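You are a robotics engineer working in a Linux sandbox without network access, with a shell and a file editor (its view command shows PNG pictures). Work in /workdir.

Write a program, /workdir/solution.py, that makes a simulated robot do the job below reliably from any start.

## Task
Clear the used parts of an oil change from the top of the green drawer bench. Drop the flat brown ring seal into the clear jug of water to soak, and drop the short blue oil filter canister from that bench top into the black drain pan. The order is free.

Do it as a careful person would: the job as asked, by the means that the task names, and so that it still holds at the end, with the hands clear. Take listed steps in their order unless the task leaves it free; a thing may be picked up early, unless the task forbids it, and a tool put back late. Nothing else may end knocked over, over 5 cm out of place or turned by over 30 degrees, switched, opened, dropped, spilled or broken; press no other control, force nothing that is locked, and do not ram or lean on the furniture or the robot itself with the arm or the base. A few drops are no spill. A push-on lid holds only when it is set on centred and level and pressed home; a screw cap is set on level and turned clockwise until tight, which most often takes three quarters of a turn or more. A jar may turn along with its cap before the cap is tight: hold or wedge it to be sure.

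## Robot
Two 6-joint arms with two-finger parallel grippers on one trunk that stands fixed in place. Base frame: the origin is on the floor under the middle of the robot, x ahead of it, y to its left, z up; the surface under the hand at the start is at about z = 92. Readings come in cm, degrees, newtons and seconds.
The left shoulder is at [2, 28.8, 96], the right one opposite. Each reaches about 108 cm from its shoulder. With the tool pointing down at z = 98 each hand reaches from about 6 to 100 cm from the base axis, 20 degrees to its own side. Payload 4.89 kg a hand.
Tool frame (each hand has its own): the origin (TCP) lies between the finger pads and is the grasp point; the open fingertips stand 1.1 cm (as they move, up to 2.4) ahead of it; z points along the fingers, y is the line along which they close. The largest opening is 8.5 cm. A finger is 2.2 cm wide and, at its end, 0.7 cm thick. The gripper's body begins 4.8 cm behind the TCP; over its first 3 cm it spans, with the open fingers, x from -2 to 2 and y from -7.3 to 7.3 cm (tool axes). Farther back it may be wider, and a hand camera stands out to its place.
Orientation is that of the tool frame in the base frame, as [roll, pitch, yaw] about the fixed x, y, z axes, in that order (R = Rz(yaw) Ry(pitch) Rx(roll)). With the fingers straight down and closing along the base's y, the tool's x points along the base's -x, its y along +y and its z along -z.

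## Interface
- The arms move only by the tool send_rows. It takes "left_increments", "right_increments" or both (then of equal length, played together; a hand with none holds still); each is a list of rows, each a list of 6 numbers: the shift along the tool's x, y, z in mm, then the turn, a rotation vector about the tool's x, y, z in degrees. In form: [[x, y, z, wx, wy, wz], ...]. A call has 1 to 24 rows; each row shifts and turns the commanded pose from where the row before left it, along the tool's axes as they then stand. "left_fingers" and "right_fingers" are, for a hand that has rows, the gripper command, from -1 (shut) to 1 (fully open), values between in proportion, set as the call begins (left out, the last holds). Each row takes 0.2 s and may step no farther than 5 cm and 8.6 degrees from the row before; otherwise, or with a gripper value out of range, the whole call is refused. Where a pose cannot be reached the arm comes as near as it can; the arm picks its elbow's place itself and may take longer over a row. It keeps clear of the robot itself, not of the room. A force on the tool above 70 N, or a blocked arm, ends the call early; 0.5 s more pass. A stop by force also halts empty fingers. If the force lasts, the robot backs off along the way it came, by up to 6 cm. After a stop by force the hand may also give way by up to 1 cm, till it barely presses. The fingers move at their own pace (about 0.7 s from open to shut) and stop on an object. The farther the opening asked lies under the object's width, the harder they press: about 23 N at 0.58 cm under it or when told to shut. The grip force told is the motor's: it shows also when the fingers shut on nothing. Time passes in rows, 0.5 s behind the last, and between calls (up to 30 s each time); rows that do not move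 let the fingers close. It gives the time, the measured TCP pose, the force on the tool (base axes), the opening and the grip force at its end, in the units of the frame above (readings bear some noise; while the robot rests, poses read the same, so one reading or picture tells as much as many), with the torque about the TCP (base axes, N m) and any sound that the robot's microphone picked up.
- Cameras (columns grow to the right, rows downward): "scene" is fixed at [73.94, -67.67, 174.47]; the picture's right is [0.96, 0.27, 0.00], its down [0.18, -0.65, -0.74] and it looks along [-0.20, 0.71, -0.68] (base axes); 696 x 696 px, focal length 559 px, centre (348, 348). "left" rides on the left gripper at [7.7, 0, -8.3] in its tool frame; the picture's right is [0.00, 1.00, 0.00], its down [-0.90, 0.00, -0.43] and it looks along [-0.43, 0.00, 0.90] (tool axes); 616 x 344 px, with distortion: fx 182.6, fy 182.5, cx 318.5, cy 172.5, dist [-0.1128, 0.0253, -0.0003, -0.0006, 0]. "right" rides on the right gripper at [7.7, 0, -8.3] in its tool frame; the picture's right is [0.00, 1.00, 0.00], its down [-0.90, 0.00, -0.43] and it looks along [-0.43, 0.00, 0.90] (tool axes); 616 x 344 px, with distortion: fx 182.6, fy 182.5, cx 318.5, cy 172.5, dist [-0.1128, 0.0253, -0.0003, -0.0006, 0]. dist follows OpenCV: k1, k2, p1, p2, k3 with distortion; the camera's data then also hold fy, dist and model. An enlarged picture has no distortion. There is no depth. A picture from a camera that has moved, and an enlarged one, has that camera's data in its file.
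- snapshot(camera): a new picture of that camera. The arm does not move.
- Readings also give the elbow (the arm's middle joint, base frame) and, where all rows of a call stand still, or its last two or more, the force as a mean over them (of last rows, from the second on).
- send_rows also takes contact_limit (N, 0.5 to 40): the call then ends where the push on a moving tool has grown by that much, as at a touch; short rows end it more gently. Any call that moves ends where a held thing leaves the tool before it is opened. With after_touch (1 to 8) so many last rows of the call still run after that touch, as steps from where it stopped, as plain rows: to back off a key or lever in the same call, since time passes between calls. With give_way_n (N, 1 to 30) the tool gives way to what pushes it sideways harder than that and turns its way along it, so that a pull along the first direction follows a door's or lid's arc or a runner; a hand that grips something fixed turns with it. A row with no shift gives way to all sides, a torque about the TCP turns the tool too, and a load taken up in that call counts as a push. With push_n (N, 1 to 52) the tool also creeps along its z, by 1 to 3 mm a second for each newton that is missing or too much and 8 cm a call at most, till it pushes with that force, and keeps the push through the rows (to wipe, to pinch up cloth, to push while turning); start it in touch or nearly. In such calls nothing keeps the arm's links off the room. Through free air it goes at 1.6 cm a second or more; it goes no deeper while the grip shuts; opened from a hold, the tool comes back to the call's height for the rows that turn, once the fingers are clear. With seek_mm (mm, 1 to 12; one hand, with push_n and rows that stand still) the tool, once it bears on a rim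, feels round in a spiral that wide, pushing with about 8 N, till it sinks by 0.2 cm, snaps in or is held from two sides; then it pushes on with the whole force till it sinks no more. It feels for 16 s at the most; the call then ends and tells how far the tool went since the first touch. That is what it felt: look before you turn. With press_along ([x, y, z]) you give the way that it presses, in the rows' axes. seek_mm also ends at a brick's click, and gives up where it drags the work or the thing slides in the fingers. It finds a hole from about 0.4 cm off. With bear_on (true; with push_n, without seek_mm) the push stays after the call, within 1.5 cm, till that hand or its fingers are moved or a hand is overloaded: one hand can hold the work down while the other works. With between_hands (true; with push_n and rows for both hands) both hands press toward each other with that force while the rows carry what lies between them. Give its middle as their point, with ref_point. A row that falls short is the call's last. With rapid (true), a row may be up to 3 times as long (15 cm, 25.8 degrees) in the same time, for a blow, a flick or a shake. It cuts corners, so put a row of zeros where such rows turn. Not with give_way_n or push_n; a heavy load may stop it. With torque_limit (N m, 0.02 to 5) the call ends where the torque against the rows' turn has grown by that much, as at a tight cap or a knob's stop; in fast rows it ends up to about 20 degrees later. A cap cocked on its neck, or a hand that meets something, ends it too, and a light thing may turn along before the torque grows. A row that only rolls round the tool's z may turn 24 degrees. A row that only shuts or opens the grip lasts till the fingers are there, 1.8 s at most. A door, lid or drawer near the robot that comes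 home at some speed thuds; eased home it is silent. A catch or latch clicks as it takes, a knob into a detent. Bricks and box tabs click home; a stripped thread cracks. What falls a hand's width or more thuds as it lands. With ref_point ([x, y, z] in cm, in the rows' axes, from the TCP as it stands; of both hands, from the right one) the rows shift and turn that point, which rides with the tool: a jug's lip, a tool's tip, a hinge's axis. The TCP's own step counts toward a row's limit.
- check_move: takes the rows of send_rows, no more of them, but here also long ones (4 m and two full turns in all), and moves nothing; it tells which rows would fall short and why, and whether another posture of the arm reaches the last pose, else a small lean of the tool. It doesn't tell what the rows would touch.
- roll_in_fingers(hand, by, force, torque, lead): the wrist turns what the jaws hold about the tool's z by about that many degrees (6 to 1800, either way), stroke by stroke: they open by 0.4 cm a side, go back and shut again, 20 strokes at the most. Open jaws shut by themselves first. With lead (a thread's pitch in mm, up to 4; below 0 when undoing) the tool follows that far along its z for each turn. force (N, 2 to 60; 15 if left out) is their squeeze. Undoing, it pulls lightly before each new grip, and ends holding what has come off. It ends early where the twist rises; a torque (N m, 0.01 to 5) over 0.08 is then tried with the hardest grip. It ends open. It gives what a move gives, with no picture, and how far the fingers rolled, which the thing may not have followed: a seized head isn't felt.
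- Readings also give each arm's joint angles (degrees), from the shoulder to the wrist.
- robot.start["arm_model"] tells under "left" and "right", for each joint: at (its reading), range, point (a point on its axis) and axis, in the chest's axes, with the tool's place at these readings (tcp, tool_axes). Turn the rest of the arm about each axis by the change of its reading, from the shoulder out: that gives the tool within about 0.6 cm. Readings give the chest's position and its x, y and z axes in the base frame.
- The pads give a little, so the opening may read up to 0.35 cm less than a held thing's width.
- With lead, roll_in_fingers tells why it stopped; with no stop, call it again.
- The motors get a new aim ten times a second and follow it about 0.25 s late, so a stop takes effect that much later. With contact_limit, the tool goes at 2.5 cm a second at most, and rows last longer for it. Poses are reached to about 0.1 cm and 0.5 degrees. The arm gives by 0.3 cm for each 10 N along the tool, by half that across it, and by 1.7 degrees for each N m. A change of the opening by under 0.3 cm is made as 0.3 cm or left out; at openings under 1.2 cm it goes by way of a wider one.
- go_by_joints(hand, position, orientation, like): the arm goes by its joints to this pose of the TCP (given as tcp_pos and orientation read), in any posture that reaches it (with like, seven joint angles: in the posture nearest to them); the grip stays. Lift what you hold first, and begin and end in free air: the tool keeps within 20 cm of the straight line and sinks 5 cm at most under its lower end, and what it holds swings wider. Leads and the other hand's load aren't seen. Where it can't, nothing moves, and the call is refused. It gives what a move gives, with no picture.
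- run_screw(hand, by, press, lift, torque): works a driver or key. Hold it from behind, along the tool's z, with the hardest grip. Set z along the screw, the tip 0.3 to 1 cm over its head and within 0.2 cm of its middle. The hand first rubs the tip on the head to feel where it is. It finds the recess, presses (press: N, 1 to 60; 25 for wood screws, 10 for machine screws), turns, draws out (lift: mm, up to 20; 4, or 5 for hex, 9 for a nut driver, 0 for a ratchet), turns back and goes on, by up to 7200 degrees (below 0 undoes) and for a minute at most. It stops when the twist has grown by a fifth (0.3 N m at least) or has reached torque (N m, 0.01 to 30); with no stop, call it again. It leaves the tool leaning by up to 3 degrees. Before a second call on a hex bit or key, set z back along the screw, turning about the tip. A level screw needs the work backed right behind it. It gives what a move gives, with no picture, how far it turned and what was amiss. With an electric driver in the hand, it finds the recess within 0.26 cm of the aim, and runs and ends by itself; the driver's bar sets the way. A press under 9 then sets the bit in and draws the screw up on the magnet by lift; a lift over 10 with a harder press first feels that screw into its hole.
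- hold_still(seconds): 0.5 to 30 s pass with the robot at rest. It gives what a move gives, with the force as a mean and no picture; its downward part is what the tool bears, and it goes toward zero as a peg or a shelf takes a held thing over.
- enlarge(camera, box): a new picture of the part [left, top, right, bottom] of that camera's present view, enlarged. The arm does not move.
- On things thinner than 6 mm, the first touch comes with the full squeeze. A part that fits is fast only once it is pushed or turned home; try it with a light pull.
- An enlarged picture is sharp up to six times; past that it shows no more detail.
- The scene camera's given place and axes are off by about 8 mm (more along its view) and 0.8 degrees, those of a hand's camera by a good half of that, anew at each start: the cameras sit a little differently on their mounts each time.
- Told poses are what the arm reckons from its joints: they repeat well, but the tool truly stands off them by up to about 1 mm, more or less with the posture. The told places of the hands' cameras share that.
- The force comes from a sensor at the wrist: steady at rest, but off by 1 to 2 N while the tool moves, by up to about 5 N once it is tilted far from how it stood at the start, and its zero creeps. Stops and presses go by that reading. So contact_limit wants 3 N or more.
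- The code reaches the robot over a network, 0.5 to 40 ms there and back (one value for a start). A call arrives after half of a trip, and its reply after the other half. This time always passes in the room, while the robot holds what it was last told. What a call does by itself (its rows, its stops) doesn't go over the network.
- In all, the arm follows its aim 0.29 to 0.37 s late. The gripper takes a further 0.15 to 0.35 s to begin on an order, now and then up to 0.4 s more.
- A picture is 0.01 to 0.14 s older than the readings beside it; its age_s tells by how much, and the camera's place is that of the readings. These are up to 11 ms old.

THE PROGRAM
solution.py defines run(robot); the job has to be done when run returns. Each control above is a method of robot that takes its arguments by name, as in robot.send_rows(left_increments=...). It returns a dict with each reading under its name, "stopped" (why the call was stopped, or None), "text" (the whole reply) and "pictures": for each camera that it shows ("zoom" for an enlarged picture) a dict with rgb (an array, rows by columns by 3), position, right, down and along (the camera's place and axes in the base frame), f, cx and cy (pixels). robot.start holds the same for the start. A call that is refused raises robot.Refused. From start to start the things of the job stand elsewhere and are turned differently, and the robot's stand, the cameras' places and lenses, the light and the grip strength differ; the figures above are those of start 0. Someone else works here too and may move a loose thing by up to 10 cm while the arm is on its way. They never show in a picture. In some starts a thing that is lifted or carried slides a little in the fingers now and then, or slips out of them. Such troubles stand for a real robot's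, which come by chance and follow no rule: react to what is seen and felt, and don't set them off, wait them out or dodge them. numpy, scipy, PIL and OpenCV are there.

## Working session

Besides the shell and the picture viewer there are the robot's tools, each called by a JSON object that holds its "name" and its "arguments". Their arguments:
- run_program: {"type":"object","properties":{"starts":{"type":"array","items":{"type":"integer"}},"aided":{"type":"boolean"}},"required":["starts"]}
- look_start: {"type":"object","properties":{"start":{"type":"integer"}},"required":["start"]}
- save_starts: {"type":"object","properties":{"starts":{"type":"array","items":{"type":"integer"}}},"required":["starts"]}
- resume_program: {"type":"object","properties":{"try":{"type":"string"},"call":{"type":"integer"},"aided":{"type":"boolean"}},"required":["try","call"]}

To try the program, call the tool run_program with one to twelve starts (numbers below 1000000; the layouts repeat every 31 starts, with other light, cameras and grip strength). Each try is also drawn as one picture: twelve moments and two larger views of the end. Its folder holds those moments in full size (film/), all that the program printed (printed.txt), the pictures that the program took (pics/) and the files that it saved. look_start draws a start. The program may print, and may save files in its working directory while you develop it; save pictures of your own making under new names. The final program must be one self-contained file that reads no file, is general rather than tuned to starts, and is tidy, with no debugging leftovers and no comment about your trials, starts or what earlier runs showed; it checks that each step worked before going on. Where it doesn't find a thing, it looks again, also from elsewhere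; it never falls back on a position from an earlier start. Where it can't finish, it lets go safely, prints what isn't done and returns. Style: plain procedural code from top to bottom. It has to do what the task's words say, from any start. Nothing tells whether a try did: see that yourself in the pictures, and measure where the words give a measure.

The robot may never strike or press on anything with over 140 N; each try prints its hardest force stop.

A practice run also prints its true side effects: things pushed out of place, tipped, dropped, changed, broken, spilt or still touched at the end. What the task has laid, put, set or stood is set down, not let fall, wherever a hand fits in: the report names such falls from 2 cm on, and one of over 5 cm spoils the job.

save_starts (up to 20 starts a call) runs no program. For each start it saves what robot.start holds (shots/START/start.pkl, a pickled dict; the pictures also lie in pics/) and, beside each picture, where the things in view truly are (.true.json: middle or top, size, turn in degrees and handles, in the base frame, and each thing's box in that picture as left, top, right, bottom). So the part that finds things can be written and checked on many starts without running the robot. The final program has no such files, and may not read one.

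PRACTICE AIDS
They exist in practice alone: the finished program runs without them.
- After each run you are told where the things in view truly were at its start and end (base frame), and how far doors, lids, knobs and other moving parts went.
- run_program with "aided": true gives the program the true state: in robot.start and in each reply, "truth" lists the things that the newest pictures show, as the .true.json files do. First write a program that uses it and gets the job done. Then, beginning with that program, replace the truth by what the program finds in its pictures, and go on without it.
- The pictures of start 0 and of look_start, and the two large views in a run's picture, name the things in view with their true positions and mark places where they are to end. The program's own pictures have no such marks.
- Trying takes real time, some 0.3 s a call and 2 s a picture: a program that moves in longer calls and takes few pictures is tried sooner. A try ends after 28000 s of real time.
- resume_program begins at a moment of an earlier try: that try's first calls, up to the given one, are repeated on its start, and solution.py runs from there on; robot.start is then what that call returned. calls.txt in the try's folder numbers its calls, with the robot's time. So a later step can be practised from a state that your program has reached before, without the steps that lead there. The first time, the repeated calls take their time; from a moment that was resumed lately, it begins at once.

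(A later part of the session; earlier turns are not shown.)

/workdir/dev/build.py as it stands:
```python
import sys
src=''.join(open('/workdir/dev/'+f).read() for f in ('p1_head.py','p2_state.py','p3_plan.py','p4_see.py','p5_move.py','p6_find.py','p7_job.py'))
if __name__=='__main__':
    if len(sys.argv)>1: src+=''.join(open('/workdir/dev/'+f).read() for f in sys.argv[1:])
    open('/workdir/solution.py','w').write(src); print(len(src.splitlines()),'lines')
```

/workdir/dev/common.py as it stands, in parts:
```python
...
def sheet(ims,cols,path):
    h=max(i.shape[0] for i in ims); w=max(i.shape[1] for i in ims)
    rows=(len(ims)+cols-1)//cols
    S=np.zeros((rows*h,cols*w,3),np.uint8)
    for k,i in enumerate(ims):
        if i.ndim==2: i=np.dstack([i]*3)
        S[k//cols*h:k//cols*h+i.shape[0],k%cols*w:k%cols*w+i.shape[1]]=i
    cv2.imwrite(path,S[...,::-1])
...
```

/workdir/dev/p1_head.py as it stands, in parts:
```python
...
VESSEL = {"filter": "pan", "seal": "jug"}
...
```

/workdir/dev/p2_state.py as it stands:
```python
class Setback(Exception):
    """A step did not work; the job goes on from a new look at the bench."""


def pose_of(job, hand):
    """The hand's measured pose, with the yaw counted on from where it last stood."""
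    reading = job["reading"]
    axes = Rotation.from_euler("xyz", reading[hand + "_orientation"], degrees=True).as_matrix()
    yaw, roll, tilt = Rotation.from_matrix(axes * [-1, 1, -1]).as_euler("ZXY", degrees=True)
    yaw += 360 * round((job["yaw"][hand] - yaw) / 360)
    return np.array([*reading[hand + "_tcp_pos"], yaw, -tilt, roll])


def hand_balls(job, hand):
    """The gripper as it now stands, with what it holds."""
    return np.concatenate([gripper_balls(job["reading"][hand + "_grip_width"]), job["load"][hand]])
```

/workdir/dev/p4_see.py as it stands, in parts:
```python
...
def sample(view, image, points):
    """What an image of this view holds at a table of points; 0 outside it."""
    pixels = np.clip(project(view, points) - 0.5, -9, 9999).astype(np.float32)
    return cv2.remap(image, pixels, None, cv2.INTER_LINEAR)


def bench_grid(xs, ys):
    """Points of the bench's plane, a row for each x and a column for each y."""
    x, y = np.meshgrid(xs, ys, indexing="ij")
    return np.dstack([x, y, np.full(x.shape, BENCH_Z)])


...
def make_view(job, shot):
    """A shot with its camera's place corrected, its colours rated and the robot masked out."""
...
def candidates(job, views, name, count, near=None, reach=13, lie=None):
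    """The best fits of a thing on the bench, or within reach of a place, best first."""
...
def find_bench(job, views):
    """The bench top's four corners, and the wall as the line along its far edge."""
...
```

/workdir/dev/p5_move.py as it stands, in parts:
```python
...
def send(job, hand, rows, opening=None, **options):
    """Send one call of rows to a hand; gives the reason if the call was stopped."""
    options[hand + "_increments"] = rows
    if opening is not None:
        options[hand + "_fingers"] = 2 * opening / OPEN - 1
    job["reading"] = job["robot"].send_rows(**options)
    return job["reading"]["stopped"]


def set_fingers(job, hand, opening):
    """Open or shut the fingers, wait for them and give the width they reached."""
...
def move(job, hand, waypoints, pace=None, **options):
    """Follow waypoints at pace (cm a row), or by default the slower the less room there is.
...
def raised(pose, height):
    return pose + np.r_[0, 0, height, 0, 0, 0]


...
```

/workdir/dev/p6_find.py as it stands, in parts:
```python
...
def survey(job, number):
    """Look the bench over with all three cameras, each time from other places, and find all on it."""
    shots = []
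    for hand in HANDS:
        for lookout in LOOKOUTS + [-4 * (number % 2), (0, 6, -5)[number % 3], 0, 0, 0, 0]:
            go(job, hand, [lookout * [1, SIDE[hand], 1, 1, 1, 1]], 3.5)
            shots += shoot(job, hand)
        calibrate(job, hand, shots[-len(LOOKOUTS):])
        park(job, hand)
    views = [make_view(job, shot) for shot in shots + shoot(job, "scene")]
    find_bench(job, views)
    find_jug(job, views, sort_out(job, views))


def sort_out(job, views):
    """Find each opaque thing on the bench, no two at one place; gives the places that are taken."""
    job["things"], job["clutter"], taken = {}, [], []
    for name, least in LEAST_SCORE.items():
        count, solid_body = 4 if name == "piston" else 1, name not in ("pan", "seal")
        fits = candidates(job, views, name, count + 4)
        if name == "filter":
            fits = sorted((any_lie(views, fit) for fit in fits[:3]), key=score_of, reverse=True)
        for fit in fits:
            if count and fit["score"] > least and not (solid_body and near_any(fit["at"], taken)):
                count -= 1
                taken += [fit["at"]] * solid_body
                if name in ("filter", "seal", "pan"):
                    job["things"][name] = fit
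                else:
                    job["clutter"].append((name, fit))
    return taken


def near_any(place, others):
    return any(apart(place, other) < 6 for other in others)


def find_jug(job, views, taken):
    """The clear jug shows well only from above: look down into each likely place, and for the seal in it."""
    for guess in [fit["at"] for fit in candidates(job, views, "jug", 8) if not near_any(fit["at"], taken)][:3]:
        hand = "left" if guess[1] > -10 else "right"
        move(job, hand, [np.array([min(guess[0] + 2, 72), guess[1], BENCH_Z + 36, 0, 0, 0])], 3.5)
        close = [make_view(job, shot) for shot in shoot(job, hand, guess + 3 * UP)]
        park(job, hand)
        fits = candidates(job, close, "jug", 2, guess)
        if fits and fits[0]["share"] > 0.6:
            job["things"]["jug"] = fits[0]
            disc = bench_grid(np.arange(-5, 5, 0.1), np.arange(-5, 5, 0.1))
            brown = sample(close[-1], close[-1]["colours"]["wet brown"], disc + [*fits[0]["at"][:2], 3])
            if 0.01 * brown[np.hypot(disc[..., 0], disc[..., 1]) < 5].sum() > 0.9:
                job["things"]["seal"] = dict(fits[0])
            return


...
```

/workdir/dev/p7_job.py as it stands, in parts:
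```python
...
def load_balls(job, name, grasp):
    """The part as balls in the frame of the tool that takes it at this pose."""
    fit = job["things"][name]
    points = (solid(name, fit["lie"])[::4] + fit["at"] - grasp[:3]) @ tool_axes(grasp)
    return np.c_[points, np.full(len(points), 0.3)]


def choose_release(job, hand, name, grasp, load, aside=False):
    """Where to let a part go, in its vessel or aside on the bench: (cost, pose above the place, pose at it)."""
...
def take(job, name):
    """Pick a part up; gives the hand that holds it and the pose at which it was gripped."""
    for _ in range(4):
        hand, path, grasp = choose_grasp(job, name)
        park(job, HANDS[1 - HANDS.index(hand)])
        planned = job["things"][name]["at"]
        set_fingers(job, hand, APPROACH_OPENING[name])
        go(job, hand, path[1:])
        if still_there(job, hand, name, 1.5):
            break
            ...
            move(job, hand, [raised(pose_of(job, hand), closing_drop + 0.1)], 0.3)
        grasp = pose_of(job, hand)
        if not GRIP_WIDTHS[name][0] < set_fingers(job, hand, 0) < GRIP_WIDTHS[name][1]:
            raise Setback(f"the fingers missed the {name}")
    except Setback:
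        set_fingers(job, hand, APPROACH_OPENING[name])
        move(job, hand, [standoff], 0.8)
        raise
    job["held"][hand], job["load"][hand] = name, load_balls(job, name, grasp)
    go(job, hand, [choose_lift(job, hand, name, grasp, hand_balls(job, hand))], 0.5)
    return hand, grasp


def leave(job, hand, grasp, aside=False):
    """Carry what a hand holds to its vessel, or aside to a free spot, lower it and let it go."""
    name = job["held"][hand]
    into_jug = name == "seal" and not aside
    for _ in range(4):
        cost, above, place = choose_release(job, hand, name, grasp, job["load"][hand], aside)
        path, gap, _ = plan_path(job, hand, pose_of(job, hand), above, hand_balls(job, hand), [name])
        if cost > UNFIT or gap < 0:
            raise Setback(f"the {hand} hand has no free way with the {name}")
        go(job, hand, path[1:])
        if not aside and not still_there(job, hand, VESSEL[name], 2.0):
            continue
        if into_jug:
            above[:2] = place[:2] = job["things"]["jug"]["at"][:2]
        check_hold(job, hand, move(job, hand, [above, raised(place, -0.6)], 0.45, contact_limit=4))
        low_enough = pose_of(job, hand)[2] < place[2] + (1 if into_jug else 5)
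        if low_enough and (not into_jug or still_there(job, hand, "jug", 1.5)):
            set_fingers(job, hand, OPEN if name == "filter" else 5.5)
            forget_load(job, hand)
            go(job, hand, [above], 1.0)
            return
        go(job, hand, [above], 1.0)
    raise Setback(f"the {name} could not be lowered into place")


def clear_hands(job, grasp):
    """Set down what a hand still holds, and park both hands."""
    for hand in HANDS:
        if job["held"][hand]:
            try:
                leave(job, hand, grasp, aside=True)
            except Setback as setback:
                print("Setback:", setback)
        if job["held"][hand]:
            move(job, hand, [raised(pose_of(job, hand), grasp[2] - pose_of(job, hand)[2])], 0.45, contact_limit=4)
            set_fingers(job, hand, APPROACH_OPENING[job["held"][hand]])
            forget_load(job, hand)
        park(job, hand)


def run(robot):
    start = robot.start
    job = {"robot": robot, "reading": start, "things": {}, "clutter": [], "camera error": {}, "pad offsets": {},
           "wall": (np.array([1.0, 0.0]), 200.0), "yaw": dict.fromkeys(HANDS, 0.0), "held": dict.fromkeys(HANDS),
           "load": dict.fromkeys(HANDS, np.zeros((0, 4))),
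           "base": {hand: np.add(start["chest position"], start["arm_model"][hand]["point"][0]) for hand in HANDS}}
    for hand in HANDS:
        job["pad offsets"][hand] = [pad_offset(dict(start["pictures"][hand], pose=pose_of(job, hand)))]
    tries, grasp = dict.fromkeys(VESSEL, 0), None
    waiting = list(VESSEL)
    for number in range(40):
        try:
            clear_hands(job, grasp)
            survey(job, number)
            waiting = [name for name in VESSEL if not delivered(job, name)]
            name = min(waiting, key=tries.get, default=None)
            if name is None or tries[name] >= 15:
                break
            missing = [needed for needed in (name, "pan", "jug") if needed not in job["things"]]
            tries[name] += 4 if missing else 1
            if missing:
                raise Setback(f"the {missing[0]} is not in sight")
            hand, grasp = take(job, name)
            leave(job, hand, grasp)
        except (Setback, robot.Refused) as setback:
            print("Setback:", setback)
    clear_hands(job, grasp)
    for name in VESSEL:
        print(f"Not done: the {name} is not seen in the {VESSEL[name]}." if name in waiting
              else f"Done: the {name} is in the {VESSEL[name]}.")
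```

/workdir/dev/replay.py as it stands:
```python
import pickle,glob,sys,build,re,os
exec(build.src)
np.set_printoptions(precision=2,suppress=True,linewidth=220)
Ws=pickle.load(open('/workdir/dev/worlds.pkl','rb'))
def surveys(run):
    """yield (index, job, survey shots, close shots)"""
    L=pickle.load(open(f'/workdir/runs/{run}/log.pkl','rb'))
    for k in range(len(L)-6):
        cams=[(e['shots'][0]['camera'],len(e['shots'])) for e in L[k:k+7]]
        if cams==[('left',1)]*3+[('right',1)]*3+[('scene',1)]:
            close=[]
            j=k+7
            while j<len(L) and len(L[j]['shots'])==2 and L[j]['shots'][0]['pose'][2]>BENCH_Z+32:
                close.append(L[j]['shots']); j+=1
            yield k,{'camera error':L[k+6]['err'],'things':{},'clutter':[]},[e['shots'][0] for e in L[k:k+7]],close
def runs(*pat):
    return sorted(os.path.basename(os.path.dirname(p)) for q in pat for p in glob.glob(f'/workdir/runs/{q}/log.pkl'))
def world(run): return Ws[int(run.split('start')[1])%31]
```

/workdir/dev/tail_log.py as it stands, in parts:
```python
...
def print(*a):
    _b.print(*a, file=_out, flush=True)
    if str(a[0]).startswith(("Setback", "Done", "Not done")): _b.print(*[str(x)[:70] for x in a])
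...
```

```bash
cd /workdir/dev; python3 - <<'E'
def rep(f,a,b):
    s=open(f).read(); assert s.count(a)==1,(f,a,s.count(a)); open(f,'w').write(s.replace(a,b))
rep('p6_find.py','''    find_bench(job, views)
    find_jug(job, views, sort_out(job, views))


def sort_out(job, views):
    """Find each opaque thing on the bench, no two at one place; gives the places that are taken."""
    job["things"], job["clutter"], taken = {}, [], []
''','''    job["things"], job["clutter"] = {}, []
    find_bench(job, views)
    find_jug(job, views)
    sort_out(job, views)


def sort_out(job, views):
    """Find each opaque thing on the bench, no two at one place."""
    taken = [fit["at"] for fit in job["things"].values()]
''')
rep('p6_find.py','''                    job["clutter"].append((name, fit))
    return taken
''','''                    job["clutter"].append((name, fit))
''')
rep('p6_find.py','def find_jug(job, views, taken):','def find_jug(job, views):')
rep('p6_find.py','''[fit["at"] for fit in candidates(job, views, "jug", 8) if not near_any(fit["at"], taken)][:3]:''','''[fit["at"] for fit in candidates(job, views, "jug", 6)][:3]:''')
rep('p5_move.py','''    job["reading"] = job["robot"].send_rows(**options)
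    return''','''    try:
        job["reading"] = job["robot"].send_rows(**options)
    except job["robot"].Refused as refusal:
        return f"refused: {refusal}"
    return''')
rep('p7_job.py','''gives the hand that holds it and the pose at which it was gripped."""''','''gives the hand that holds it."""''')
rep('p7_job.py','''    job["held"][hand], job["load"][hand] = name, load_balls(job, name, grasp)
''','''    job["held"][hand], job["load"][hand], job["grasp"] = name, load_balls(job, name, grasp), grasp
''')
rep('p7_job.py','    return hand, grasp\n','    return hand\n')
rep('p7_job.py','def leave(job, hand, grasp, aside=False):','def leave(job, hand, aside=False):')
rep('p7_job.py','choose_release(job, hand, name, grasp, job["load"][hand], aside)','choose_release(job, hand, name, job["grasp"], job["load"][hand], aside)')
rep('p7_job.py','def clear_hands(job, grasp):','def clear_hands(job):')
rep('p7_job.py','leave(job, hand, grasp, aside=True)','leave(job, hand, aside=True)')
rep('p7_job.py','''            move(job, hand, [raised(pose_of(job, hand), grasp[2] - pose_of(job, hand)[2])], 0.45, contact_limit=4)
''','''            here = pose_of(job, hand)
            move(job, hand, [raised(here, job["grasp"][2] - here[2])], 0.45, contact_limit=4)
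''')
rep('p7_job.py','''    tries, grasp = dict.fromkeys(VESSEL, 0), None
    waiting = list(VESSEL)
''','''    tries, waiting = dict.fromkeys(VESSEL, 0), list(VESSEL)
''')
rep('p7_job.py','''            clear_hands(job, grasp)
''','''            clear_hands(job)
''')
rep('p7_job.py','''            hand, grasp = take(job, name)
            leave(job, hand, grasp)
''','''            leave(job, take(job, name))
''')
rep('p7_job.py','    clear_hands(job, grasp)\n','    clear_hands(job)\n')
E
python3 build.py tail_log.py; df -h /workdir | tail -1; du -sh ../runs
```

```text
959 lines
/dev/vda        252G  3.9G   78G   5% /
2.3G	../runs
```

{"name": "run_program", "arguments": {"starts": [62,63,64,81,82,83,84,85,86,73,92,67]}}

```text
start 62: the program ran to its end; ended at 271 s after 130 calls; force stops 0; side effects: none; picture: runs/012_start62/film.png
truly, at the start (base frame, cm): shaft seal middle [45.5, 4.2, 92.3], turned -45.0 degrees; top-up jug middle [48.8, 51.1, 99.2], turned -23.0 degrees; spin-on oil filter middle [93.2, 24.4, 96.7], turned 78.0 degrees; drain pan middle [57.0, -25.5, 95.8], turned 171.0 degrees; white grease can middle [78.9, 46.8, 103.7], turned -83.0 degrees; contact spray can middle [79.2, 23.6, 104.7], turned -104.0 degrees
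truly, at the end (base frame, cm): top-up jug middle [48.8, 51.1, 99.2], turned -23.0 degrees; spin-on oil filter middle [57.3, -26.0, 97.1], turned 74.0 degrees; drain pan middle [57.0, -25.5, 95.8], turned 171.0 degrees
Setback: there is no room for a hand at the seal
Done: the filter is in the pan.
Done: the seal is in the jug.

start 63: the program ran to its end; ended at 235 s after 109 calls; force stops 0; side effects: none; picture: runs/012_start63/film.png
truly, at the start (base frame, cm): shaft seal middle [45.0, -9.2, 92.3], turned 105.0 degrees; top-up jug middle [56.4, 10.9, 99.2], turned 135.0 degrees; spin-on oil filter middle [73.9, 10.2, 96.7], turned -2.0 degrees; drain pan middle [57.6, -39.7, 95.8], turned -165.0 degrees
truly, at the end (base frame, cm): top-up jug middle [56.4, 10.9, 99.2], turned 135.0 degrees; spin-on oil filter middle [57.7, -39.6, 97.1], turned -6.0 degrees; drain pan middle [57.6, -39.7, 95.8], turned -165.0 degrees
truly, parts that move: green bench upper right drawer slides from 0 (shut) to 400 (open) mm: 0 at the start, 0 to 0 on the way, 0 at the end; green bench lower right drawer slides from 0 (shut) to 400 (open) mm: 0 at the start, 0 to 0 on the way, 0 at the end; green bench upper left drawer slides from 0 (shut) to 400 (open) mm: 0 at the start, 0 to 0 on the way, 0 at the end
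Done: the filter is in the pan.
Done: the seal is in the jug.

start 64: the program ran to its end; ended at 453 s after 199 calls; force stops 0; side effects: none; picture: runs/012_start64/film.png
truly, at the start (base frame, cm): shaft seal middle [47.9, 12.7, 92.3], turned 113.0 degrees; top-up jug middle [63.4, 16.8, 99.2], turned 31.0 degrees; spin-on oil filter middle [92.8, -3.7, 96.7], turned 15.0 degrees; drain pan middle [58.0, -11.6, 95.8], turned 66.0 degrees
truly, at the end (base frame, cm): top-up jug middle [63.3, 16.8, 99.2], turned 31.0 degrees; spin-on oil filter middle [58.5, -11.7, 97.1], turned 23.0 degrees; drain pan middle [58.0, -11.6, 95.8], turned 66.0 degrees
Setback: the hand met something on its way onto the filter
Setback: the hand met something on its way onto the filter
Setback: the hand met something on its way onto the filter
Done: the filter is in the pan.
Done: the seal is in the jug.

start 81: the program ran to its end; ended at 230 s after 110 calls; force stops 0; side effects: none; picture: runs/012_start81/film.png
truly, at the start (base frame, cm): shaft seal middle [41.1, 35.3, 92.3], turned 54.0 degrees; top-up jug middle [57.1, 54.0, 99.2], turned 55.0 degrees; spin-on oil filter middle [95.8, 10.2, 96.7], turned -37.0 degrees; drain pan middle [52.1, -12.3, 95.8], turned -70.0 degrees
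truly, at the end (base frame, cm): top-up jug middle [57.1, 54.0, 99.2], turned 55.0 degrees; spin-on oil filter middle [55.1, -9.9, 97.1], turned -35.0 degrees; drain pan middle [52.1, -12.3, 95.8], turned -70.0 degrees
truly, parts that move: green bench upper left drawer slides from 0 (shut) to 400 (open) mm: 0 at the start, 0 to 0 on the way, 0 at the end; green bench lower left drawer slides from 0 (shut) to 400 (open) mm: 0 at the start, 0 to 0 on the way, 0 at the end
Done: the filter is in the pan.
Done: the seal is in the jug.

start 82: the program ran to its end; ended at 322 s after 150 calls; force stops 0; side effects: none; picture: runs/012_start82/film.png
truly, at the start (base frame, cm): shaft seal middle [31.6, 25.5, 92.3], turned 30.0 degrees; top-up jug middle [56.2, 15.3, 99.2], turned 141.0 degrees; spin-on oil filter middle [91.8, -3.0, 96.7], turned 63.0 degrees; drain pan middle [47.4, -32.4, 95.8], turned -145.0 degrees
truly, at the end (base frame, cm): top-up jug middle [56.2, 15.3, 99.2], turned 141.0 degrees; spin-on oil filter middle [47.4, -32.4, 97.1], turned 75.0 degrees; drain pan middle [47.4, -32.4, 95.8], turned -145.0 degrees
truly, parts that move: green bench upper left drawer slides from 0 (shut) to 400 (open) mm: 0 at the start, 0 to 0 on the way, 0 at the end; green bench lower left drawer slides from 0 (shut) to 400 (open) mm: 0 at the start, 0 to 0 on the way, 0 at the end
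Setback: the filter slipped out of the fingers
Done: the filter is in the pan.
Done: the seal is in the jug.

start 83: the program ran to its end; ended at 231 s after 109 calls; force stops 0; side effects: none; picture: runs/012_start83/film.png
truly, at the start (base frame, cm): shaft seal middle [41.0, 27.8, 92.3], turned 16.0 degrees; top-up jug middle [64.4, 28.5, 99.2], turned 143.0 degrees; spin-on oil filter middle [99.3, -7.7, 96.7], turned -32.0 degrees; drain pan middle [52.1, -20.2, 95.8], turned -149.0 degrees
truly, at the end (base frame, cm): top-up jug middle [64.4, 28.5, 99.2], turned 143.0 degrees; spin-on oil filter middle [52.5, -20.8, 97.1], turned -50.0 degrees; drain pan middle [52.1, -20.2, 95.8], turned -149.0 degrees
truly, parts that move: green bench upper left drawer slides from 0 (shut) to 400 (open) mm: 0 at the start, 0 to 0 on the way, 0 at the end; green bench lower left drawer slides from 0 (shut) to 400 (open) mm: 0 at the start, 0 to 0 on the way, 0 at the end
Done: the filter is in the pan.
Done: the seal is in the jug.

start 84: the program ran to its end; ended at 239 s after 115 calls; force stops 0; side effects: none; picture: runs/012_start84/film.png
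truly, at the start (base frame, cm): shaft seal middle [62.7, 13.3, 92.3], turned -130.0 degrees; top-up jug middle [58.7, 28.8, 99.2], turned -164.0 degrees; spin-on oil filter middle [84.3, 14.7, 96.7], turned -154.0 degrees; drain pan middle [52.7, -20.4, 95.8], turned 144.0 degrees
truly, at the end (base frame, cm): top-up jug middle [58.7, 28.8, 99.2], turned -164.0 degrees; spin-on oil filter middle [55.3, -18.4, 97.1], turned -127.0 degrees; drain pan middle [52.7, -20.4, 95.8], turned 144.0 degrees
Done: the filter is in the pan.
Done: the seal is in the jug.

start 85: the program ran to its end; ended at 242 s after 109 calls; force stops 0; side effects: none; picture: runs/012_start85/film.png
truly, at the start (base frame, cm): shaft seal middle [65.3, 0.0, 92.3], turned 134.0 degrees; top-up jug middle [61.7, 14.8, 99.2], turned -171.0 degrees; spin-on oil filter middle [84.2, -3.1, 96.7], turned 158.0 degrees; drain pan middle [70.7, -41.2, 95.8], turned 66.0 degrees
truly, at the end (base frame, cm): top-up jug middle [61.7, 14.8, 99.2], turned -171.0 degrees; spin-on oil filter middle [70.8, -41.4, 97.1], turned 162.0 degrees; drain pan middle [70.7, -41.2, 95.8], turned 66.0 degrees
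Done: the filter is in the pan.
Done: the seal is in the jug.

start 86: the program ran to its end; ended at 348 s after 161 calls; force stops 0; side effects: none; picture: runs/012_start86/film.png
truly, at the start (base frame, cm): shaft seal middle [41.0, -13.6, 92.3], turned -141.0 degrees; top-up jug middle [56.7, 20.3, 99.2], turned 178.0 degrees; spin-on oil filter middle [98.9, 4.2, 96.7], turned 120.0 degrees; drain pan middle [60.8, -48.1, 95.8], turned -83.0 degrees
truly, at the end (base frame, cm): top-up jug middle [56.7, 20.3, 99.2], turned 178.0 degrees; spin-on oil filter middle [60.8, -46.0, 97.1], turned 108.0 degrees; drain pan middle [60.8, -48.1, 95.8], turned -83.0 degrees
truly, parts that move: green bench upper right drawer slides from 0 (shut) to 400 (open) mm: 0 at the start, 0 to 0 on the way, 0 at the end; green bench lower right drawer slides from 0 (shut) to 400 (open) mm: 0 at the start, 0 to 0 on the way, 0 at the end; green bench upper left drawer slides from 0 (shut) to 400 (open) mm: 0 at the start, 0 to 0 on the way, 0 at the end
Setback: there is no room for a hand at the filter
Setback: there is no room for a hand at the seal
Done: the filter is in the pan.
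Done: the seal is in the jug.

start 73: the program ran to its end; ended at 235 s after 114 calls; force stops 0; side effects: none; picture: runs/012_start73/film.png
truly, at the start (base frame, cm): shaft seal middle [47.3, 3.6, 92.3], turned 94.0 degrees; top-up jug middle [61.2, 21.5, 99.2], turned 76.0 degrees; spin-on oil filter middle [78.6, -9.2, 96.7], turned -44.0 degrees; drain pan middle [65.2, -40.5, 95.8], turned 116.0 degrees
truly, at the end (base frame, cm): top-up jug middle [61.2, 21.5, 99.2], turned 76.0 degrees; spin-on oil filter middle [65.3, -40.7, 97.1], turned -41.0 degrees; drain pan middle [65.2, -40.5, 95.8], turned 116.0 degrees
Done: the filter is in the pan.
Done: the seal is in the jug.

start 92: the program ran to its end; ended at 239 s after 114 calls; force stops 0; side effects: none; picture: runs/012_start92/film.png
truly, at the start (base frame, cm): shaft seal middle [38.6, -5.8, 92.3], turned -59.0 degrees; top-up jug middle [64.9, 20.3, 99.2], turned 23.0 degrees; spin-on oil filter middle [85.8, -3.5, 96.7], turned -36.0 degrees; drain pan middle [69.9, -39.4, 95.8], turned -92.0 degrees
truly, at the end (base frame, cm): top-up jug middle [64.9, 20.3, 99.2], turned 23.0 degrees; spin-on oil filter middle [70.1, -39.6, 97.1], turned -40.0 degrees; drain pan middle [69.9, -39.4, 95.8], turned -92.0 degrees
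truly, parts that move: green bench upper right drawer slides from 0 (shut) to 400 (open) mm: 0 at the start, 0 to 0 on the way, 0 at the end; green bench upper left drawer slides from 0 (shut) to 400 (open) mm: 0 at the start, 0 to 0 on the way, 0 at the end
Done: the filter is in the pan.
Done: the seal is in the jug.

start 67: the program ran to its end; ended at 230 s after 108 calls; force stops 0; side effects: none; picture: runs/012_start67/film.png
truly, at the start (base frame, cm): shaft seal middle [50.8, 19.6, 92.3], turned -108.0 degrees; top-up jug middle [70.9, 42.3, 99.2], turned -84.0 degrees; spin-on oil filter middle [73.9, 20.0, 96.7], turned -106.0 degrees; drain pan middle [64.7, -34.4, 95.8], turned 91.0 degrees
truly, at the end (base frame, cm): top-up jug middle [70.9, 42.3, 99.2], turned -84.0 degrees; spin-on oil filter middle [64.6, -34.3, 97.1], turned -105.0 degrees; drain pan middle [64.7, -34.4, 95.8], turned 91.0 degrees
truly, parts that move: green bench upper left drawer slides from 0 (shut) to 400 (open) mm: 0 at the start, 0 to 0 on the way, 0 at the end
Done: the filter is in the pan.
Done: the seal is in the jug.
```

```bash
cd /workdir/runs; cat 012_start64/dev.txt | cut -c1-260 | head -64
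```

```text
SURVEY 8 t=46 wall 100.8 {'left': [-0.25, -0.14, 0.81], 'right': [-0.28, 0.11, -0.06]}
    jug [62.33 15.92] lie None s1.98 q1.00
    filter [93.03 -3.5 ] lie None s2.59 q1.00
    pan [ 58.57 -11.74] lie None s1.41 q0.85
    seal [48.33 12.57] lie None s1.20 q0.94
    clutter [('bot', 90.3, -48.7, 1.05), ('cap', 90.2, 30.0, 0.83), ('whi', 90.7, -38.0, 2.3), ('pis', 91.6, -27.2, 2.66), ('pis', 91.5, -14.7, 2.56), ('pis', 90.7, 39.1, 1.81), ('pis', 91.6, 17.6, 1.43), ('gre', 90.8, 6.9, 0.18)]
GRASP filter right [  93.03   -3.5    98.71 -139.55  -31.8     0.  ] standoff [ 89.97  -6.11 106.19] gap 2.5
  fingers right 8.5 -> 8.52 force 0.1 [-0.1, 0.2, -0.8]
LOOK 10 right filter moved 0.30 [92.77 -3.65] lie None s2.00 q1.00
  move t=67.9 right [  92.58   -3.71   99.08 -140.22  -32.3     0.51] off [-0.19 -0.06  0.37] w 8.52 F [-0.6, 0.2, 0.6] stopped in row 21 (right hand): the force on the tool changed by as much as was asked; the commanded pose now lies on the row's line, as far
  fingers right 8.5 -> 8.52 force 0.1 [-0.7, 0.0, 0.6]
Setback: the hand met something on its way onto the filter
SURVEY 18 t=118 wall 102.2 {'left': [-0.22, -0.14, 0.79], 'right': [-0.28, 0.11, -0.06]}
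    jug [62.4  15.91] lie None s2.00 q1.00
    filter [93.12 -3.63] lie None s2.47 q1.00
    pan [ 58.65 -11.67] lie None s1.37 q0.83
    seal [48.39 12.59] lie None s1.20 q0.97
    clutter [('bot', 90.4, -48.8, 0.95), ('cap', 90.1, 29.8, 0.72), ('whi', 90.6, -38.0, 2.28), ('pis', 91.6, -27.0, 2.49), ('pis', 91.6, -14.6, 2.21), ('pis', 90.8, 39.1, 2.15), ('pis', 91.5, 17.8, 1.3), ('gre', 90.6, 8.0, 0.19)]
GRASP seal left [48.39 12.59 94.37 57.18  0.    0.  ] standoff [ 48.39  12.59 102.87] gap 1.0
  fingers left 6.6 -> 6.63 force 0.1 [-0.5, -0.4, 0.0]
LOOK 20 left seal moved 0.41 [48.01 12.76] lie None s1.68 q1.00
  move t=140.4 left [47.99 12.77 94.88 57.4   0.1   0.2 ] off [-0.02  0.01  0.01] w 6.63 F [-1.2, 0.2, 0.4] 
LOOK 22 left seal moved 0.11 [47.91 12.74] lie None s1.88 q1.00
  move t=144.1 left [47.97 12.74 93.67 57.   -0.2   0.1 ] off [-0.04 -0.02  0.8 ] w 6.63 F [-1.1, 0.0, 1.4] stopped in row 15 (left hand): the force on the tool changed by as much as was asked; the commanded pose now lies on the row's line, as far along as the
  fingers left 0 -> 4.2 force 21.7 [-0.8, 0.1, 0.1]
  move t=151.4 left [47.94 12.72 96.29 57.   -0.2   0.  ] off [-0.02  0.    0.05] w 4.2 F [-0.5, 0.3, -1.2] 
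  move t=160.9 left [ 62.38  15.97 112.93  59.8    0.1   -0.5 ] off [-0.02  0.06 -0.07] w 4.2 F [-1.1, 0.3, -0.5] 
LOOK 24 left jug moved 0.34 [62.15 16.15] lie None s1.23 q0.88
  move t=166.4 left [ 62.1   16.09 105.3   60.2    0.1    0.5 ] off [-0.05 -0.06  0.1 ] w 4.2 F [-0.9, 0.4, 0.3] 
LOOK 26 left jug moved 0.40 [62.18 16.55] lie None s0.46 q0.65
  fingers left 5.5 -> 5.49 force 0.1 [-0.8, 0.6, 0.4]
  fingers left 8.5 -> 8.49 force 0.0 [-0.2, 0.5, 0.2]
SURVEY 34 t=218 wall 100.8 {'left': [-0.25, -0.14, 0.81], 'right': [-0.3, 0.14, -0.05]}
    jug [62.43 15.93] lie None s1.90 q1.00
    seal [62.43 15.93] lie None s1.90 q1.00
    filter [92.98 -3.38] lie None s2.95 q0.99
    pan [ 58.63 -11.78] lie None s1.54 q0.83
    clutter [('bot', 90.5, -49.0, 1.08), ('cap', 90.2, 29.8, 1.24), ('whi', 90.7, -38.1, 2.31), ('pis', 91.5, -14.7, 3.31), ('pis', 91.7, -27.3, 2.58), ('pis', 90.7, 39.0, 1.99), ('pis', 91.3, 18.3, 1.85), ('gre', 90.7, 6.9, 0.17)]
GRASP filter right [  92.98   -3.38   98.55 -138.75  -31.73    0.  ] standoff [ 90.1   -5.91 106.13] gap 2.5
  fingers right 8.5 -> 8.52 force 0.1 [-0.2, -0.2, -0.3]
LOOK 36 right filter moved 0.33 [92.75 -3.62] lie None s2.00 q1.00
  move t=238.1 right [  92.42   -3.89   99.52 -138.81  -32.      0.17] off [-0.33 -0.27  0.97] w 8.52 F [-1.9, -0.1, -0.3] stopped in row 19 (right hand): the force on the tool changed by as much as was asked; the commanded pose now lies on the row's line, as 
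  fingers right 8.5 -> 8.49 force 0.1 [-2.0, 0.0, -0.5]
Setback: the hand met something on its way onto the filter
SURVEY 44 t=289 wall 101.8 {'left': [-0.28, -0.14, 0.87], 'right': [-0.3, 0.14, -0.05]}
    jug [62.38 15.93] lie None s1.90 q0.99
    seal [62.38 15.93] lie None s1.90 q0.99
    filter [93.06 -3.56] lie None s2.78 q1.00
    pan [ 58.71 -11.68] lie None s1.64 q0.82
    clutter [('bot', 90.4, -48.8, 0.97), ('cap', 90.3, 29.7, 0.51), ('whi', 90.7, -38.0, 2.3), ('pis', 91.5, -27.1, 2.7), ('pis', 91.5, -14.7, 2.37), ('pis', 90.7, 39.3, 2.01), ('pis', 91.6, 17.6, 1.51), ('gre', 90.8, 6.9, 0.2)]
GRASP filter right [  93.06   -3.56   99.18 -134.06  -28.86    0.  ] standoff [ 90.47  -6.23 106.82] gap 2.8
  fingers right 8.5 -> 8.52 force 0.0 [-0.3, 0.5, -0.3]
LOOK 46 right filter moved 0.32 [92.75 -3.63] lie None s2.00 q1.00
  move t=309.4 right [  91.79   -4.63  102.04 -134.25  -29.1     0.26] off [-0.96 -1.    2.86] w 8.52 F [-0.3, 0.5, -0.2] stopped in row 16 (right hand): the force on the tool changed by as much as was asked; the commanded pose now lies on the row's line, as f
  fingers right 8.5 -> 8.52 force 0.0 [-0.3, 0.3, -0.2]
Setback: the hand met something on its way onto the filter
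SURVEY 54 t=359 wall 100.8 {'left': [-0.28, -0.14, 0.84], 'right': [-0.28, 0.14, -0.06]}
    jug [62.42 15.92] lie None s1.85 q0.99
    seal [62.42 15.92] lie None s1.85 q0.99
    filter [93.08 -3.55] lie None s2.41 q1.00
    pan [ 58.61 -11.61] lie None s1.34 q0.81
    clutter [('bot', 90.4, -48.8, 1.28), ('cap', 90.3, 30.3, 1.15), ('whi', 90.8, -38.1, 2.1), ('pis', 91.6, -27.2, 2.46), ('pis', 91.5, -14.6, 2.35), ('pis', 90.8, 39.1, 1.91), ('pis', 91.3, 18.2, 1.53), ('gre', 90.3, 8.2, 0.25)]
GRASP filter right [93.08 -3.55 99.59 33.04 27.    0.  ] standoff [ 89.83  -5.66 107.16] gap 2.8
  fingers right 8.5 -> 8.52 force 0.1 [-0.5, 0.9, -0.6]
```

```bash
cd /workdir/runs; cat 012_start86/dev.txt | cut -c1-260 | head -56; echo =======; cat 012_start62/dev.txt | cut -c1-260 | head -40
```

```text
SURVEY 8 t=45 wall 107.8 {'left': [-0.5, -0.92, 0.75], 'right': [0.23, 0.56, -0.48]}
    jug [58.11 20.38] lie None s1.92 q0.99
    filter [98.48  4.26] lie None s3.10 q1.00
    pan [ 60.85 -48.43] lie None s0.91 q0.82
    seal [ 40.64 -13.22] lie None s1.26 q1.00
    clutter [('bot', 83.9, -54.6, 1.66), ('cap', 83.8, 24.5, 2.49), ('whi', 84.3, -43.9, 1.9), ('pis', 84.9, -20.7, 2.93), ('pis', 84.8, -33.2, 2.92), ('pis', 84.4, 33.6, 1.96), ('pis', 85.0, 12.3, 1.24), ('gre', 83.9, 1.5, 1.12)]
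GRASP filter right [  98.48    4.26   98.23 -112.58  -56.96    0.  ] standoff [ 95.65  -2.54 102.48] gap 1.5
  fingers right 8.5 -> 8.51 force 0.1 [-0.3, 0.0, -0.3]
LOOK 10 right filter moved 4.51 [99.27 -0.18] lie None s1.58 q0.93
Setback: there is no room for a hand at the filter
SURVEY 18 t=109 wall 107.8 {'left': [-0.5, -0.92, 0.75], 'right': [0.23, 0.56, -0.48]}
    jug [58.04 20.37] lie None s1.95 q0.99
    filter [98.94 -0.43] lie None s3.20 q1.00
    pan [ 60.74 -48.26] lie None s1.28 q0.84
    seal [ 40.57 -13.16] lie None s1.44 q0.97
    clutter [('bot', 83.8, -54.5, 1.55), ('cap', 83.9, 24.5, 1.81), ('whi', 84.3, -43.9, 1.92), ('pis', 84.8, -33.2, 2.88), ('pis', 84.9, -20.7, 2.61), ('pis', 84.3, 33.5, 2.06), ('pis', 85.1, 11.8, 1.02), ('gre', 83.9, 1.5, 1.01)]
GRASP seal left [ 40.57 -13.16  94.37   0.     0.     0.  ] standoff [ 40.57 -13.16 102.87] gap 3.6
  fingers left 6.6 -> 6.63 force 0.1 [0.6, -0.4, 0.6]
LOOK 20 left seal moved 0.58 [ 41.   -13.55] lie None s1.77 q1.00
  move t=131.2 left [ 40.98 -13.59  94.85  -0.2   -0.2   -0.2 ] off [-0.02 -0.04 -0.02] w 6.63 F [0.4, -0.1, 1.4] 
LOOK 22 left seal moved 0.06 [ 41.05 -13.59] lie None s1.99 q1.00
  move t=134.8 left [ 41.04 -13.62  93.71  -0.3   -0.2   -0.1 ] off [ 0.04 -0.07  0.84] w 6.63 F [0.2, -0.4, 1.9] stopped in row 14 (left hand): the force on the tool changed by as much as was asked; the commanded pose now lies on the row's line, as far along 
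  fingers left 0 -> 4.05 force 42.2 [0.2, -0.4, 0.4]
  move t=141.5 left [ 40.94 -13.61  96.27  -0.4   -0.2   -0.2 ] off [-0.01 -0.05 -0.02] w 4.05 F [1.2, -0.2, -0.4] 
  move t=150.1 left [ 57.97  20.37 112.99   0.6    0.1    0.1 ] off [-0.07 -0.   -0.01] w 4.05 F [0.2, -1.2, 1.0] 
LOOK 24 left jug moved 0.41 [58.45 20.4 ] lie None s0.94 q0.82
  move t=155.6 left [ 58.47  20.41 105.12  -0.5    0.    -0.4 ] off [ 0.02  0.01 -0.08] w 4.05 F [0.4, -0.4, 0.9] 
LOOK 26 left jug moved 0.16 [58.56 20.28] lie None s0.24 q0.50
  fingers left 5.5 -> 5.53 force 0.1 [0.0, -0.5, 0.9]
  fingers left 8.5 -> 8.51 force 0.1 [0.0, -0.4, 0.4]
SURVEY 34 t=205 wall 107.8 {'left': [-0.5, -0.92, 0.73], 'right': [0.23, 0.56, -0.48]}
    jug [58.23 20.38] lie None s1.54 q0.95
    seal [58.23 20.38] lie None s1.54 q0.95
    filter [98.94 -0.45] lie None s3.09 q1.00
    pan [ 60.7  -48.38] lie None s1.04 q0.88
    clutter [('bot', 83.5, -54.3, 1.78), ('cap', 83.8, 24.3, 2.64), ('whi', 84.3, -44.0, 1.89), ('pis', 84.8, -20.8, 3.29), ('pis', 84.8, -33.2, 3.13), ('pis', 84.3, 33.5, 1.87), ('pis', 84.9, 12.2, 1.39), ('gre', 84.0, 1.4, 0.99)]
GRASP filter right [  98.94   -0.45   99.5  -122.47  -54.58    0.  ] standoff [ 94.99  -6.66 103.75] gap 2.7
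  fingers right 8.5 -> 8.51 force 0.1 [0.7, 0.2, -0.3]
LOOK 36 right filter moved 0.53 [99.34 -0.11] lie None s2.01 q1.00
  move t=226.9 right [  99.31   -0.23   99.46 -122.68  -54.3     0.06] off [-0.03 -0.12 -0.04] w 8.51 F [0.2, 0.6, -0.4] 
LOOK 38 right filter moved 0.24 [99.58 -0.17] lie None s0.82 q0.75
  fingers right 0 -> 7.52 force 41.9 [0.4, 0.6, -0.5]
  move t=231.8 right [  99.26   -0.17  101.34 -122.66  -54.3     0.12] off [-0.05  0.06 -0.12] w 7.52 F [1.1, 0.9, -3.1] 
  move t=243.9 right [  63.23  -45.96  111.   -140.    -54.5    -0.  ] off [ 0.06 -0.05 -0.06] w 7.52 F [-0.4, 0.2, -3.2] 
LOOK 40 right pan moved 2.29 [ 58.41 -48.51] lie None s0.10 q0.62
  move t=246.1 right [  60.89  -46.07  111.06 -139.91  -54.1     0.29] off [ 0.01 -0.03  0.  ] w 7.52 F [-0.1, -0.1, -3.3] 
LOOK 42 right pan moved 0.20 [ 58.53 -48.67] lie None s0.13 q0.70
  move t=253.9 right [  60.84  -45.98   99.9  -139.88  -54.7     0.06] off [-0.04  0.06  0.54] w 7.49 F [-0.7, 0.1, -3.6] stopped in row 16 (right hand): the force on the tool changed by as much as was asked; the commanded pose now lies on the row's line, as f
  fingers right 0 -> 7.49 force 42.2 [-0.3, 0.2, -1.2]
  fingers right 8.5 -> 8.51 force 0.0 [-0.7, 0.1, -0.5]
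SURVEY 50 t=306 wall 107.8 {'left': [-0.5, -0.95, 0.73], 'right': [0.23, 0.56, -0.48]}
    jug [58.16 20.43] lie None s1.52 q0.93
    seal [ 55.86 -55.16] lie None s0.52 q0.80
    filter [ 60.71 -46.55] lie None s2.01 q0.97
    pan [ 60.54 -48.11] lie None s0.92 q0.75
    clutter [('bot', 83.7, -54.4, 1.75), ('cap', 83.8, 24.4, 1.35), ('whi', 84.4, -44.0, 1.89), ('pis', 84.9, -20.7, 3.07), ('pis', 84.8, -33.2, 3.06), ('pis', 84.3, 33.5, 2.06), ('pis', 84.9, 11.9, 1.4), ('gre', 83.9, 1.5, 0.9)]
=======
SURVEY 8 t=41 wall 103.8 {'left': [0.14, -0.2, 0.36], 'right': [-0.42, 0.0, 0.78]}
    jug [47.64 51.67] lie None s1.99 q1.00
    filter [93.43 24.49] lie None s3.45 q1.00
    pan [ 57.36 -25.76] lie None s1.45 q0.91
    seal [45.84  4.24] lie None s1.96 q0.99
    clutter [('bot', 79.1, -32.2, 3.05), ('cap', 79.2, 46.6, 1.93), ('whi', 79.7, -21.6, 1.56), ('pis', 80.7, -10.7, 2.38), ('pis', 80.5, 1.6, 1.75), ('pis', 80.5, 34.6, 1.5), ('pis', 79.6, 55.6, 0.47), ('gre', 79.3, 23.9, 1.31)]
GRASP filter left [ 93.43  24.49  99.6  103.12 -19.56   0.  ] standoff [ 91.84  31.29 104.45] gap 1.7
  fingers left 8.5 -> 8.52 force 0.1 [0.2, 0.0, 0.1]
LOOK 10 left filter moved 0.42 [93.01 24.49] lie None s2.27 q1.00
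  move t=64.1 left [ 93.03  24.5   99.67 103.2  -19.4    0.  ] off [0.02 0.01 0.07] w 8.52 F [-0.8, -0.1, 0.9] 
LOOK 12 left filter moved 0.15 [93.12 24.41] lie None s0.97 q0.79
  fingers left 0 -> 7.57 force 41.2 [-1.8, 0.7, 4.3]
  move t=69.0 left [ 93.07  24.41 101.54 103.23 -19.4   -0.09] off [ 0.04 -0.09 -0.13] w 7.57 F [-0.1, 0.2, -2.4] 
  move t=85.8 left [ 57.41 -25.86 111.19 100.03 -19.1    0.19] off [ 0.05 -0.1  -0.08] w 7.57 F [-0.6, 0.3, -1.9] 
LOOK 14 left pan moved 0.87 [ 56.65 -26.27] lie None s0.40 q0.57
  move t=93.7 left [ 57.31 -25.81 100.14  99.93 -19.6   -0.09] off [-0.05 -0.05  0.57] w 7.57 F [-0.6, -0.3, -1.1] stopped in row 17 (left hand): the force on the tool changed by as much as was asked; the commanded pose now lies on the row's line, as far along
  fingers left 0 -> 7.57 force 41.2 [-0.6, -0.2, -1.4]
  fingers left 8.5 -> 8.48 force 0.1 [-0.3, -0.1, 1.6]
SURVEY 22 t=142 wall 103.8 {'left': [0.14, -0.22, 0.42], 'right': [-0.44, 0.0, 0.81]}
    jug [47.72 51.7 ] lie None s1.98 q1.00
    filter [ 57.67 -26.53] lie None s3.29 q0.96
    pan [ 57.48 -25.88] lie None s0.98 q0.76
    seal [45.84  4.24] lie None s1.98 q1.00
    clutter [('bot', 79.5, -32.9, 2.22), ('cap', 79.2, 46.7, 1.66), ('whi', 79.8, -21.9, 1.3), ('pis', 80.7, -10.7, 1.92), ('pis', 80.5, 34.7, 1.3), ('pis', 80.5, 1.7, 1.28), ('pis', 79.8, 55.8, 1.09), ('gre', 79.4, 24.1, 1.16)]
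GRASP seal left [45.84  4.24 94.37  0.    0.    0.  ] standoff [ 45.84   4.24 102.87] gap 3.6
  fingers left 6.6 -> 6.6 force 0.1 [-0.1, -0.4, 0.0]
LOOK 24 left seal moved 0.19 [45.65  4.2 ] lie None s2.00 q1.00
  move t=160.5 left [45.65  4.24 94.95 -0.    0.1   0.  ] off [0.   0.04 0.08] w 6.6 F [-0.2, -0.1, 0.1] 
LOOK 26 left seal moved 0.04 [45.61  4.21] lie None s2.00 q1.00
  move t=163.9 left [45.61  4.25 93.74 -0.    0.1   0.  ] off [-0.04  0.05  0.87] w 6.6 F [-0.3, 0.4, 0.9] stopped in row 13 (left hand): the force on the tool changed by as much as was asked; the commanded pose now lies on the row's line, as far along as the 
  fingers left 0 -> 4.11 force 41.2 [0.1, 0.0, -0.1]
  move t=170.9 left [45.6   4.25 96.33  0.   -0.1  -0.1 ] off [-0.01 -0.01 -0.01] w 4.05 F [-0.2, -0.7, -0.5] 
  move t=180.3 left [ 47.57  51.73 112.95   0.4   -0.2   -0.2 ] off [-0.15  0.03 -0.05] w 4.05 F [-0.6, -0.3, 0.1] 
LOOK 28 left jug moved 0.44 [47.28 51.71] lie None s1.48 q0.90
  move t=185.8 left [ 47.31  51.64 105.17  -0.1    0.3   -0.1 ] off [ 0.03 -0.07 -0.03] w 4.05 F [0.0, -0.1, 0.0] 
LOOK 30 left jug moved 0.69 [47.95 51.86] lie None s0.50 q0.64
  fingers left 5.5 -> 5.53 force 0.1 [0.1, -0.1, 0.0]
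  fingers left 8.5 -> 8.52 force 0.1 [0.3, -0.6, -0.2]
SURVEY 38 t=231 wall 103.8 {'left': [0.14, -0.22, 0.42], 'right': [-0.42, 0.0, 0.78]}
    jug [47.75 51.72] lie None s1.75 q0.98
```

View /workdir/runs/012_start64/film.png

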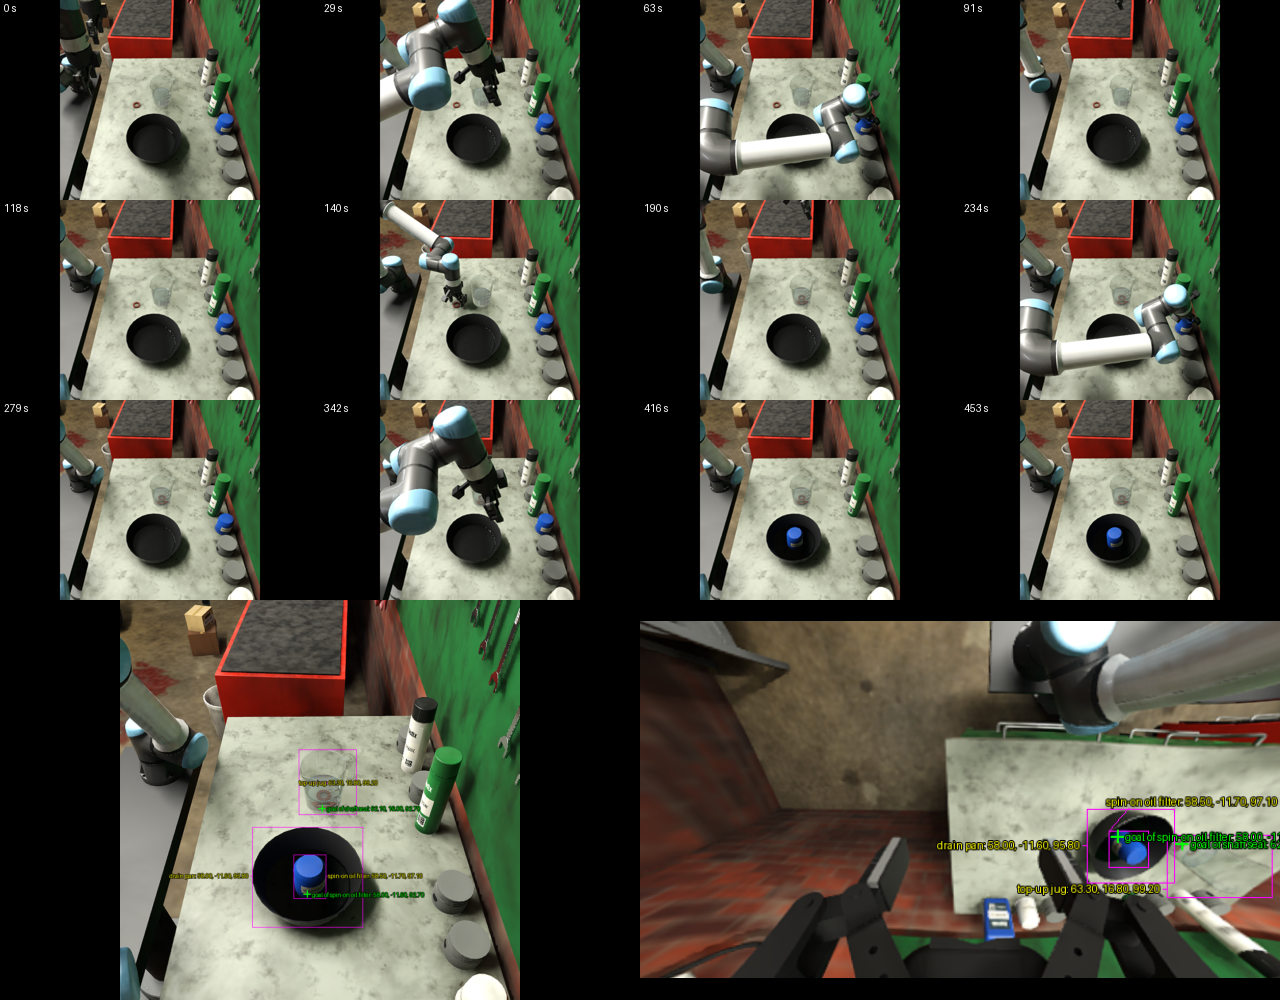

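```bash
cd /workdir/dev; grep -E "SURVEY|seal \[|Setback" ../runs/012_start62/dev.txt | cut -c1-100; cat > t_wall2.py <<'E'
from replay import *
from common import sheet
ims=[]
for run in sys.argv[1:]:
    k,job,shots,close=next(surveys(run))
    views=[make_view(job,s) for s in shots]; find_bench(job,views)
    B=world(run)['back']
    grid=bench_grid(np.arange(B-20,B+14,0.2),np.arange(-75,75,0.25))
    for v in (views[0],views[1],views[2],views[4],views[6]):
        im=sample(v,v['rgb'],grid).copy(); m=(255*sample(v,v['colours']['bench']*v['clear'],grid)).astype(np.uint8); m=np.dstack([m]*3)
        for a in (im,m): a[100,::6]=(255,0,255)
        ims+=[im,m]
    print(run,job['wall'],B,job['bench'])
sheet(ims,2,'a.png')
E
OMP_NUM_THREADS=1 python3 t_wall2.py 012_start64
```

```text
SURVEY 8 t=41 wall 103.8 {'left': [0.14, -0.2, 0.36], 'right': [-0.42, 0.0, 0.78]}
    seal [45.84  4.24] lie None s1.96 q0.99
SURVEY 22 t=142 wall 103.8 {'left': [0.14, -0.22, 0.42], 'right': [-0.44, 0.0, 0.81]}
    seal [45.84  4.24] lie None s1.98 q1.00
SURVEY 38 t=231 wall 103.8 {'left': [0.14, -0.22, 0.42], 'right': [-0.42, 0.0, 0.78]}
    seal [ 59.31 -17.41] lie None s0.67 q0.87
Setback: there is no room for a hand at the seal
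SURVEY 46 t=271 wall 103.8 {'left': [0.12, -0.22, 0.42], 'right': [-0.45, 0.03, 0.82]}
    seal [47.74 51.72] lie None s1.79 q0.98
012_start64 (array([ 1., -0.]), np.float64(100.75)) 97.9 [[ 28.5 -66.5]
 [101.5 -66.5]
 [101.5  56.5]
 [ 28.5  56.5]]
```

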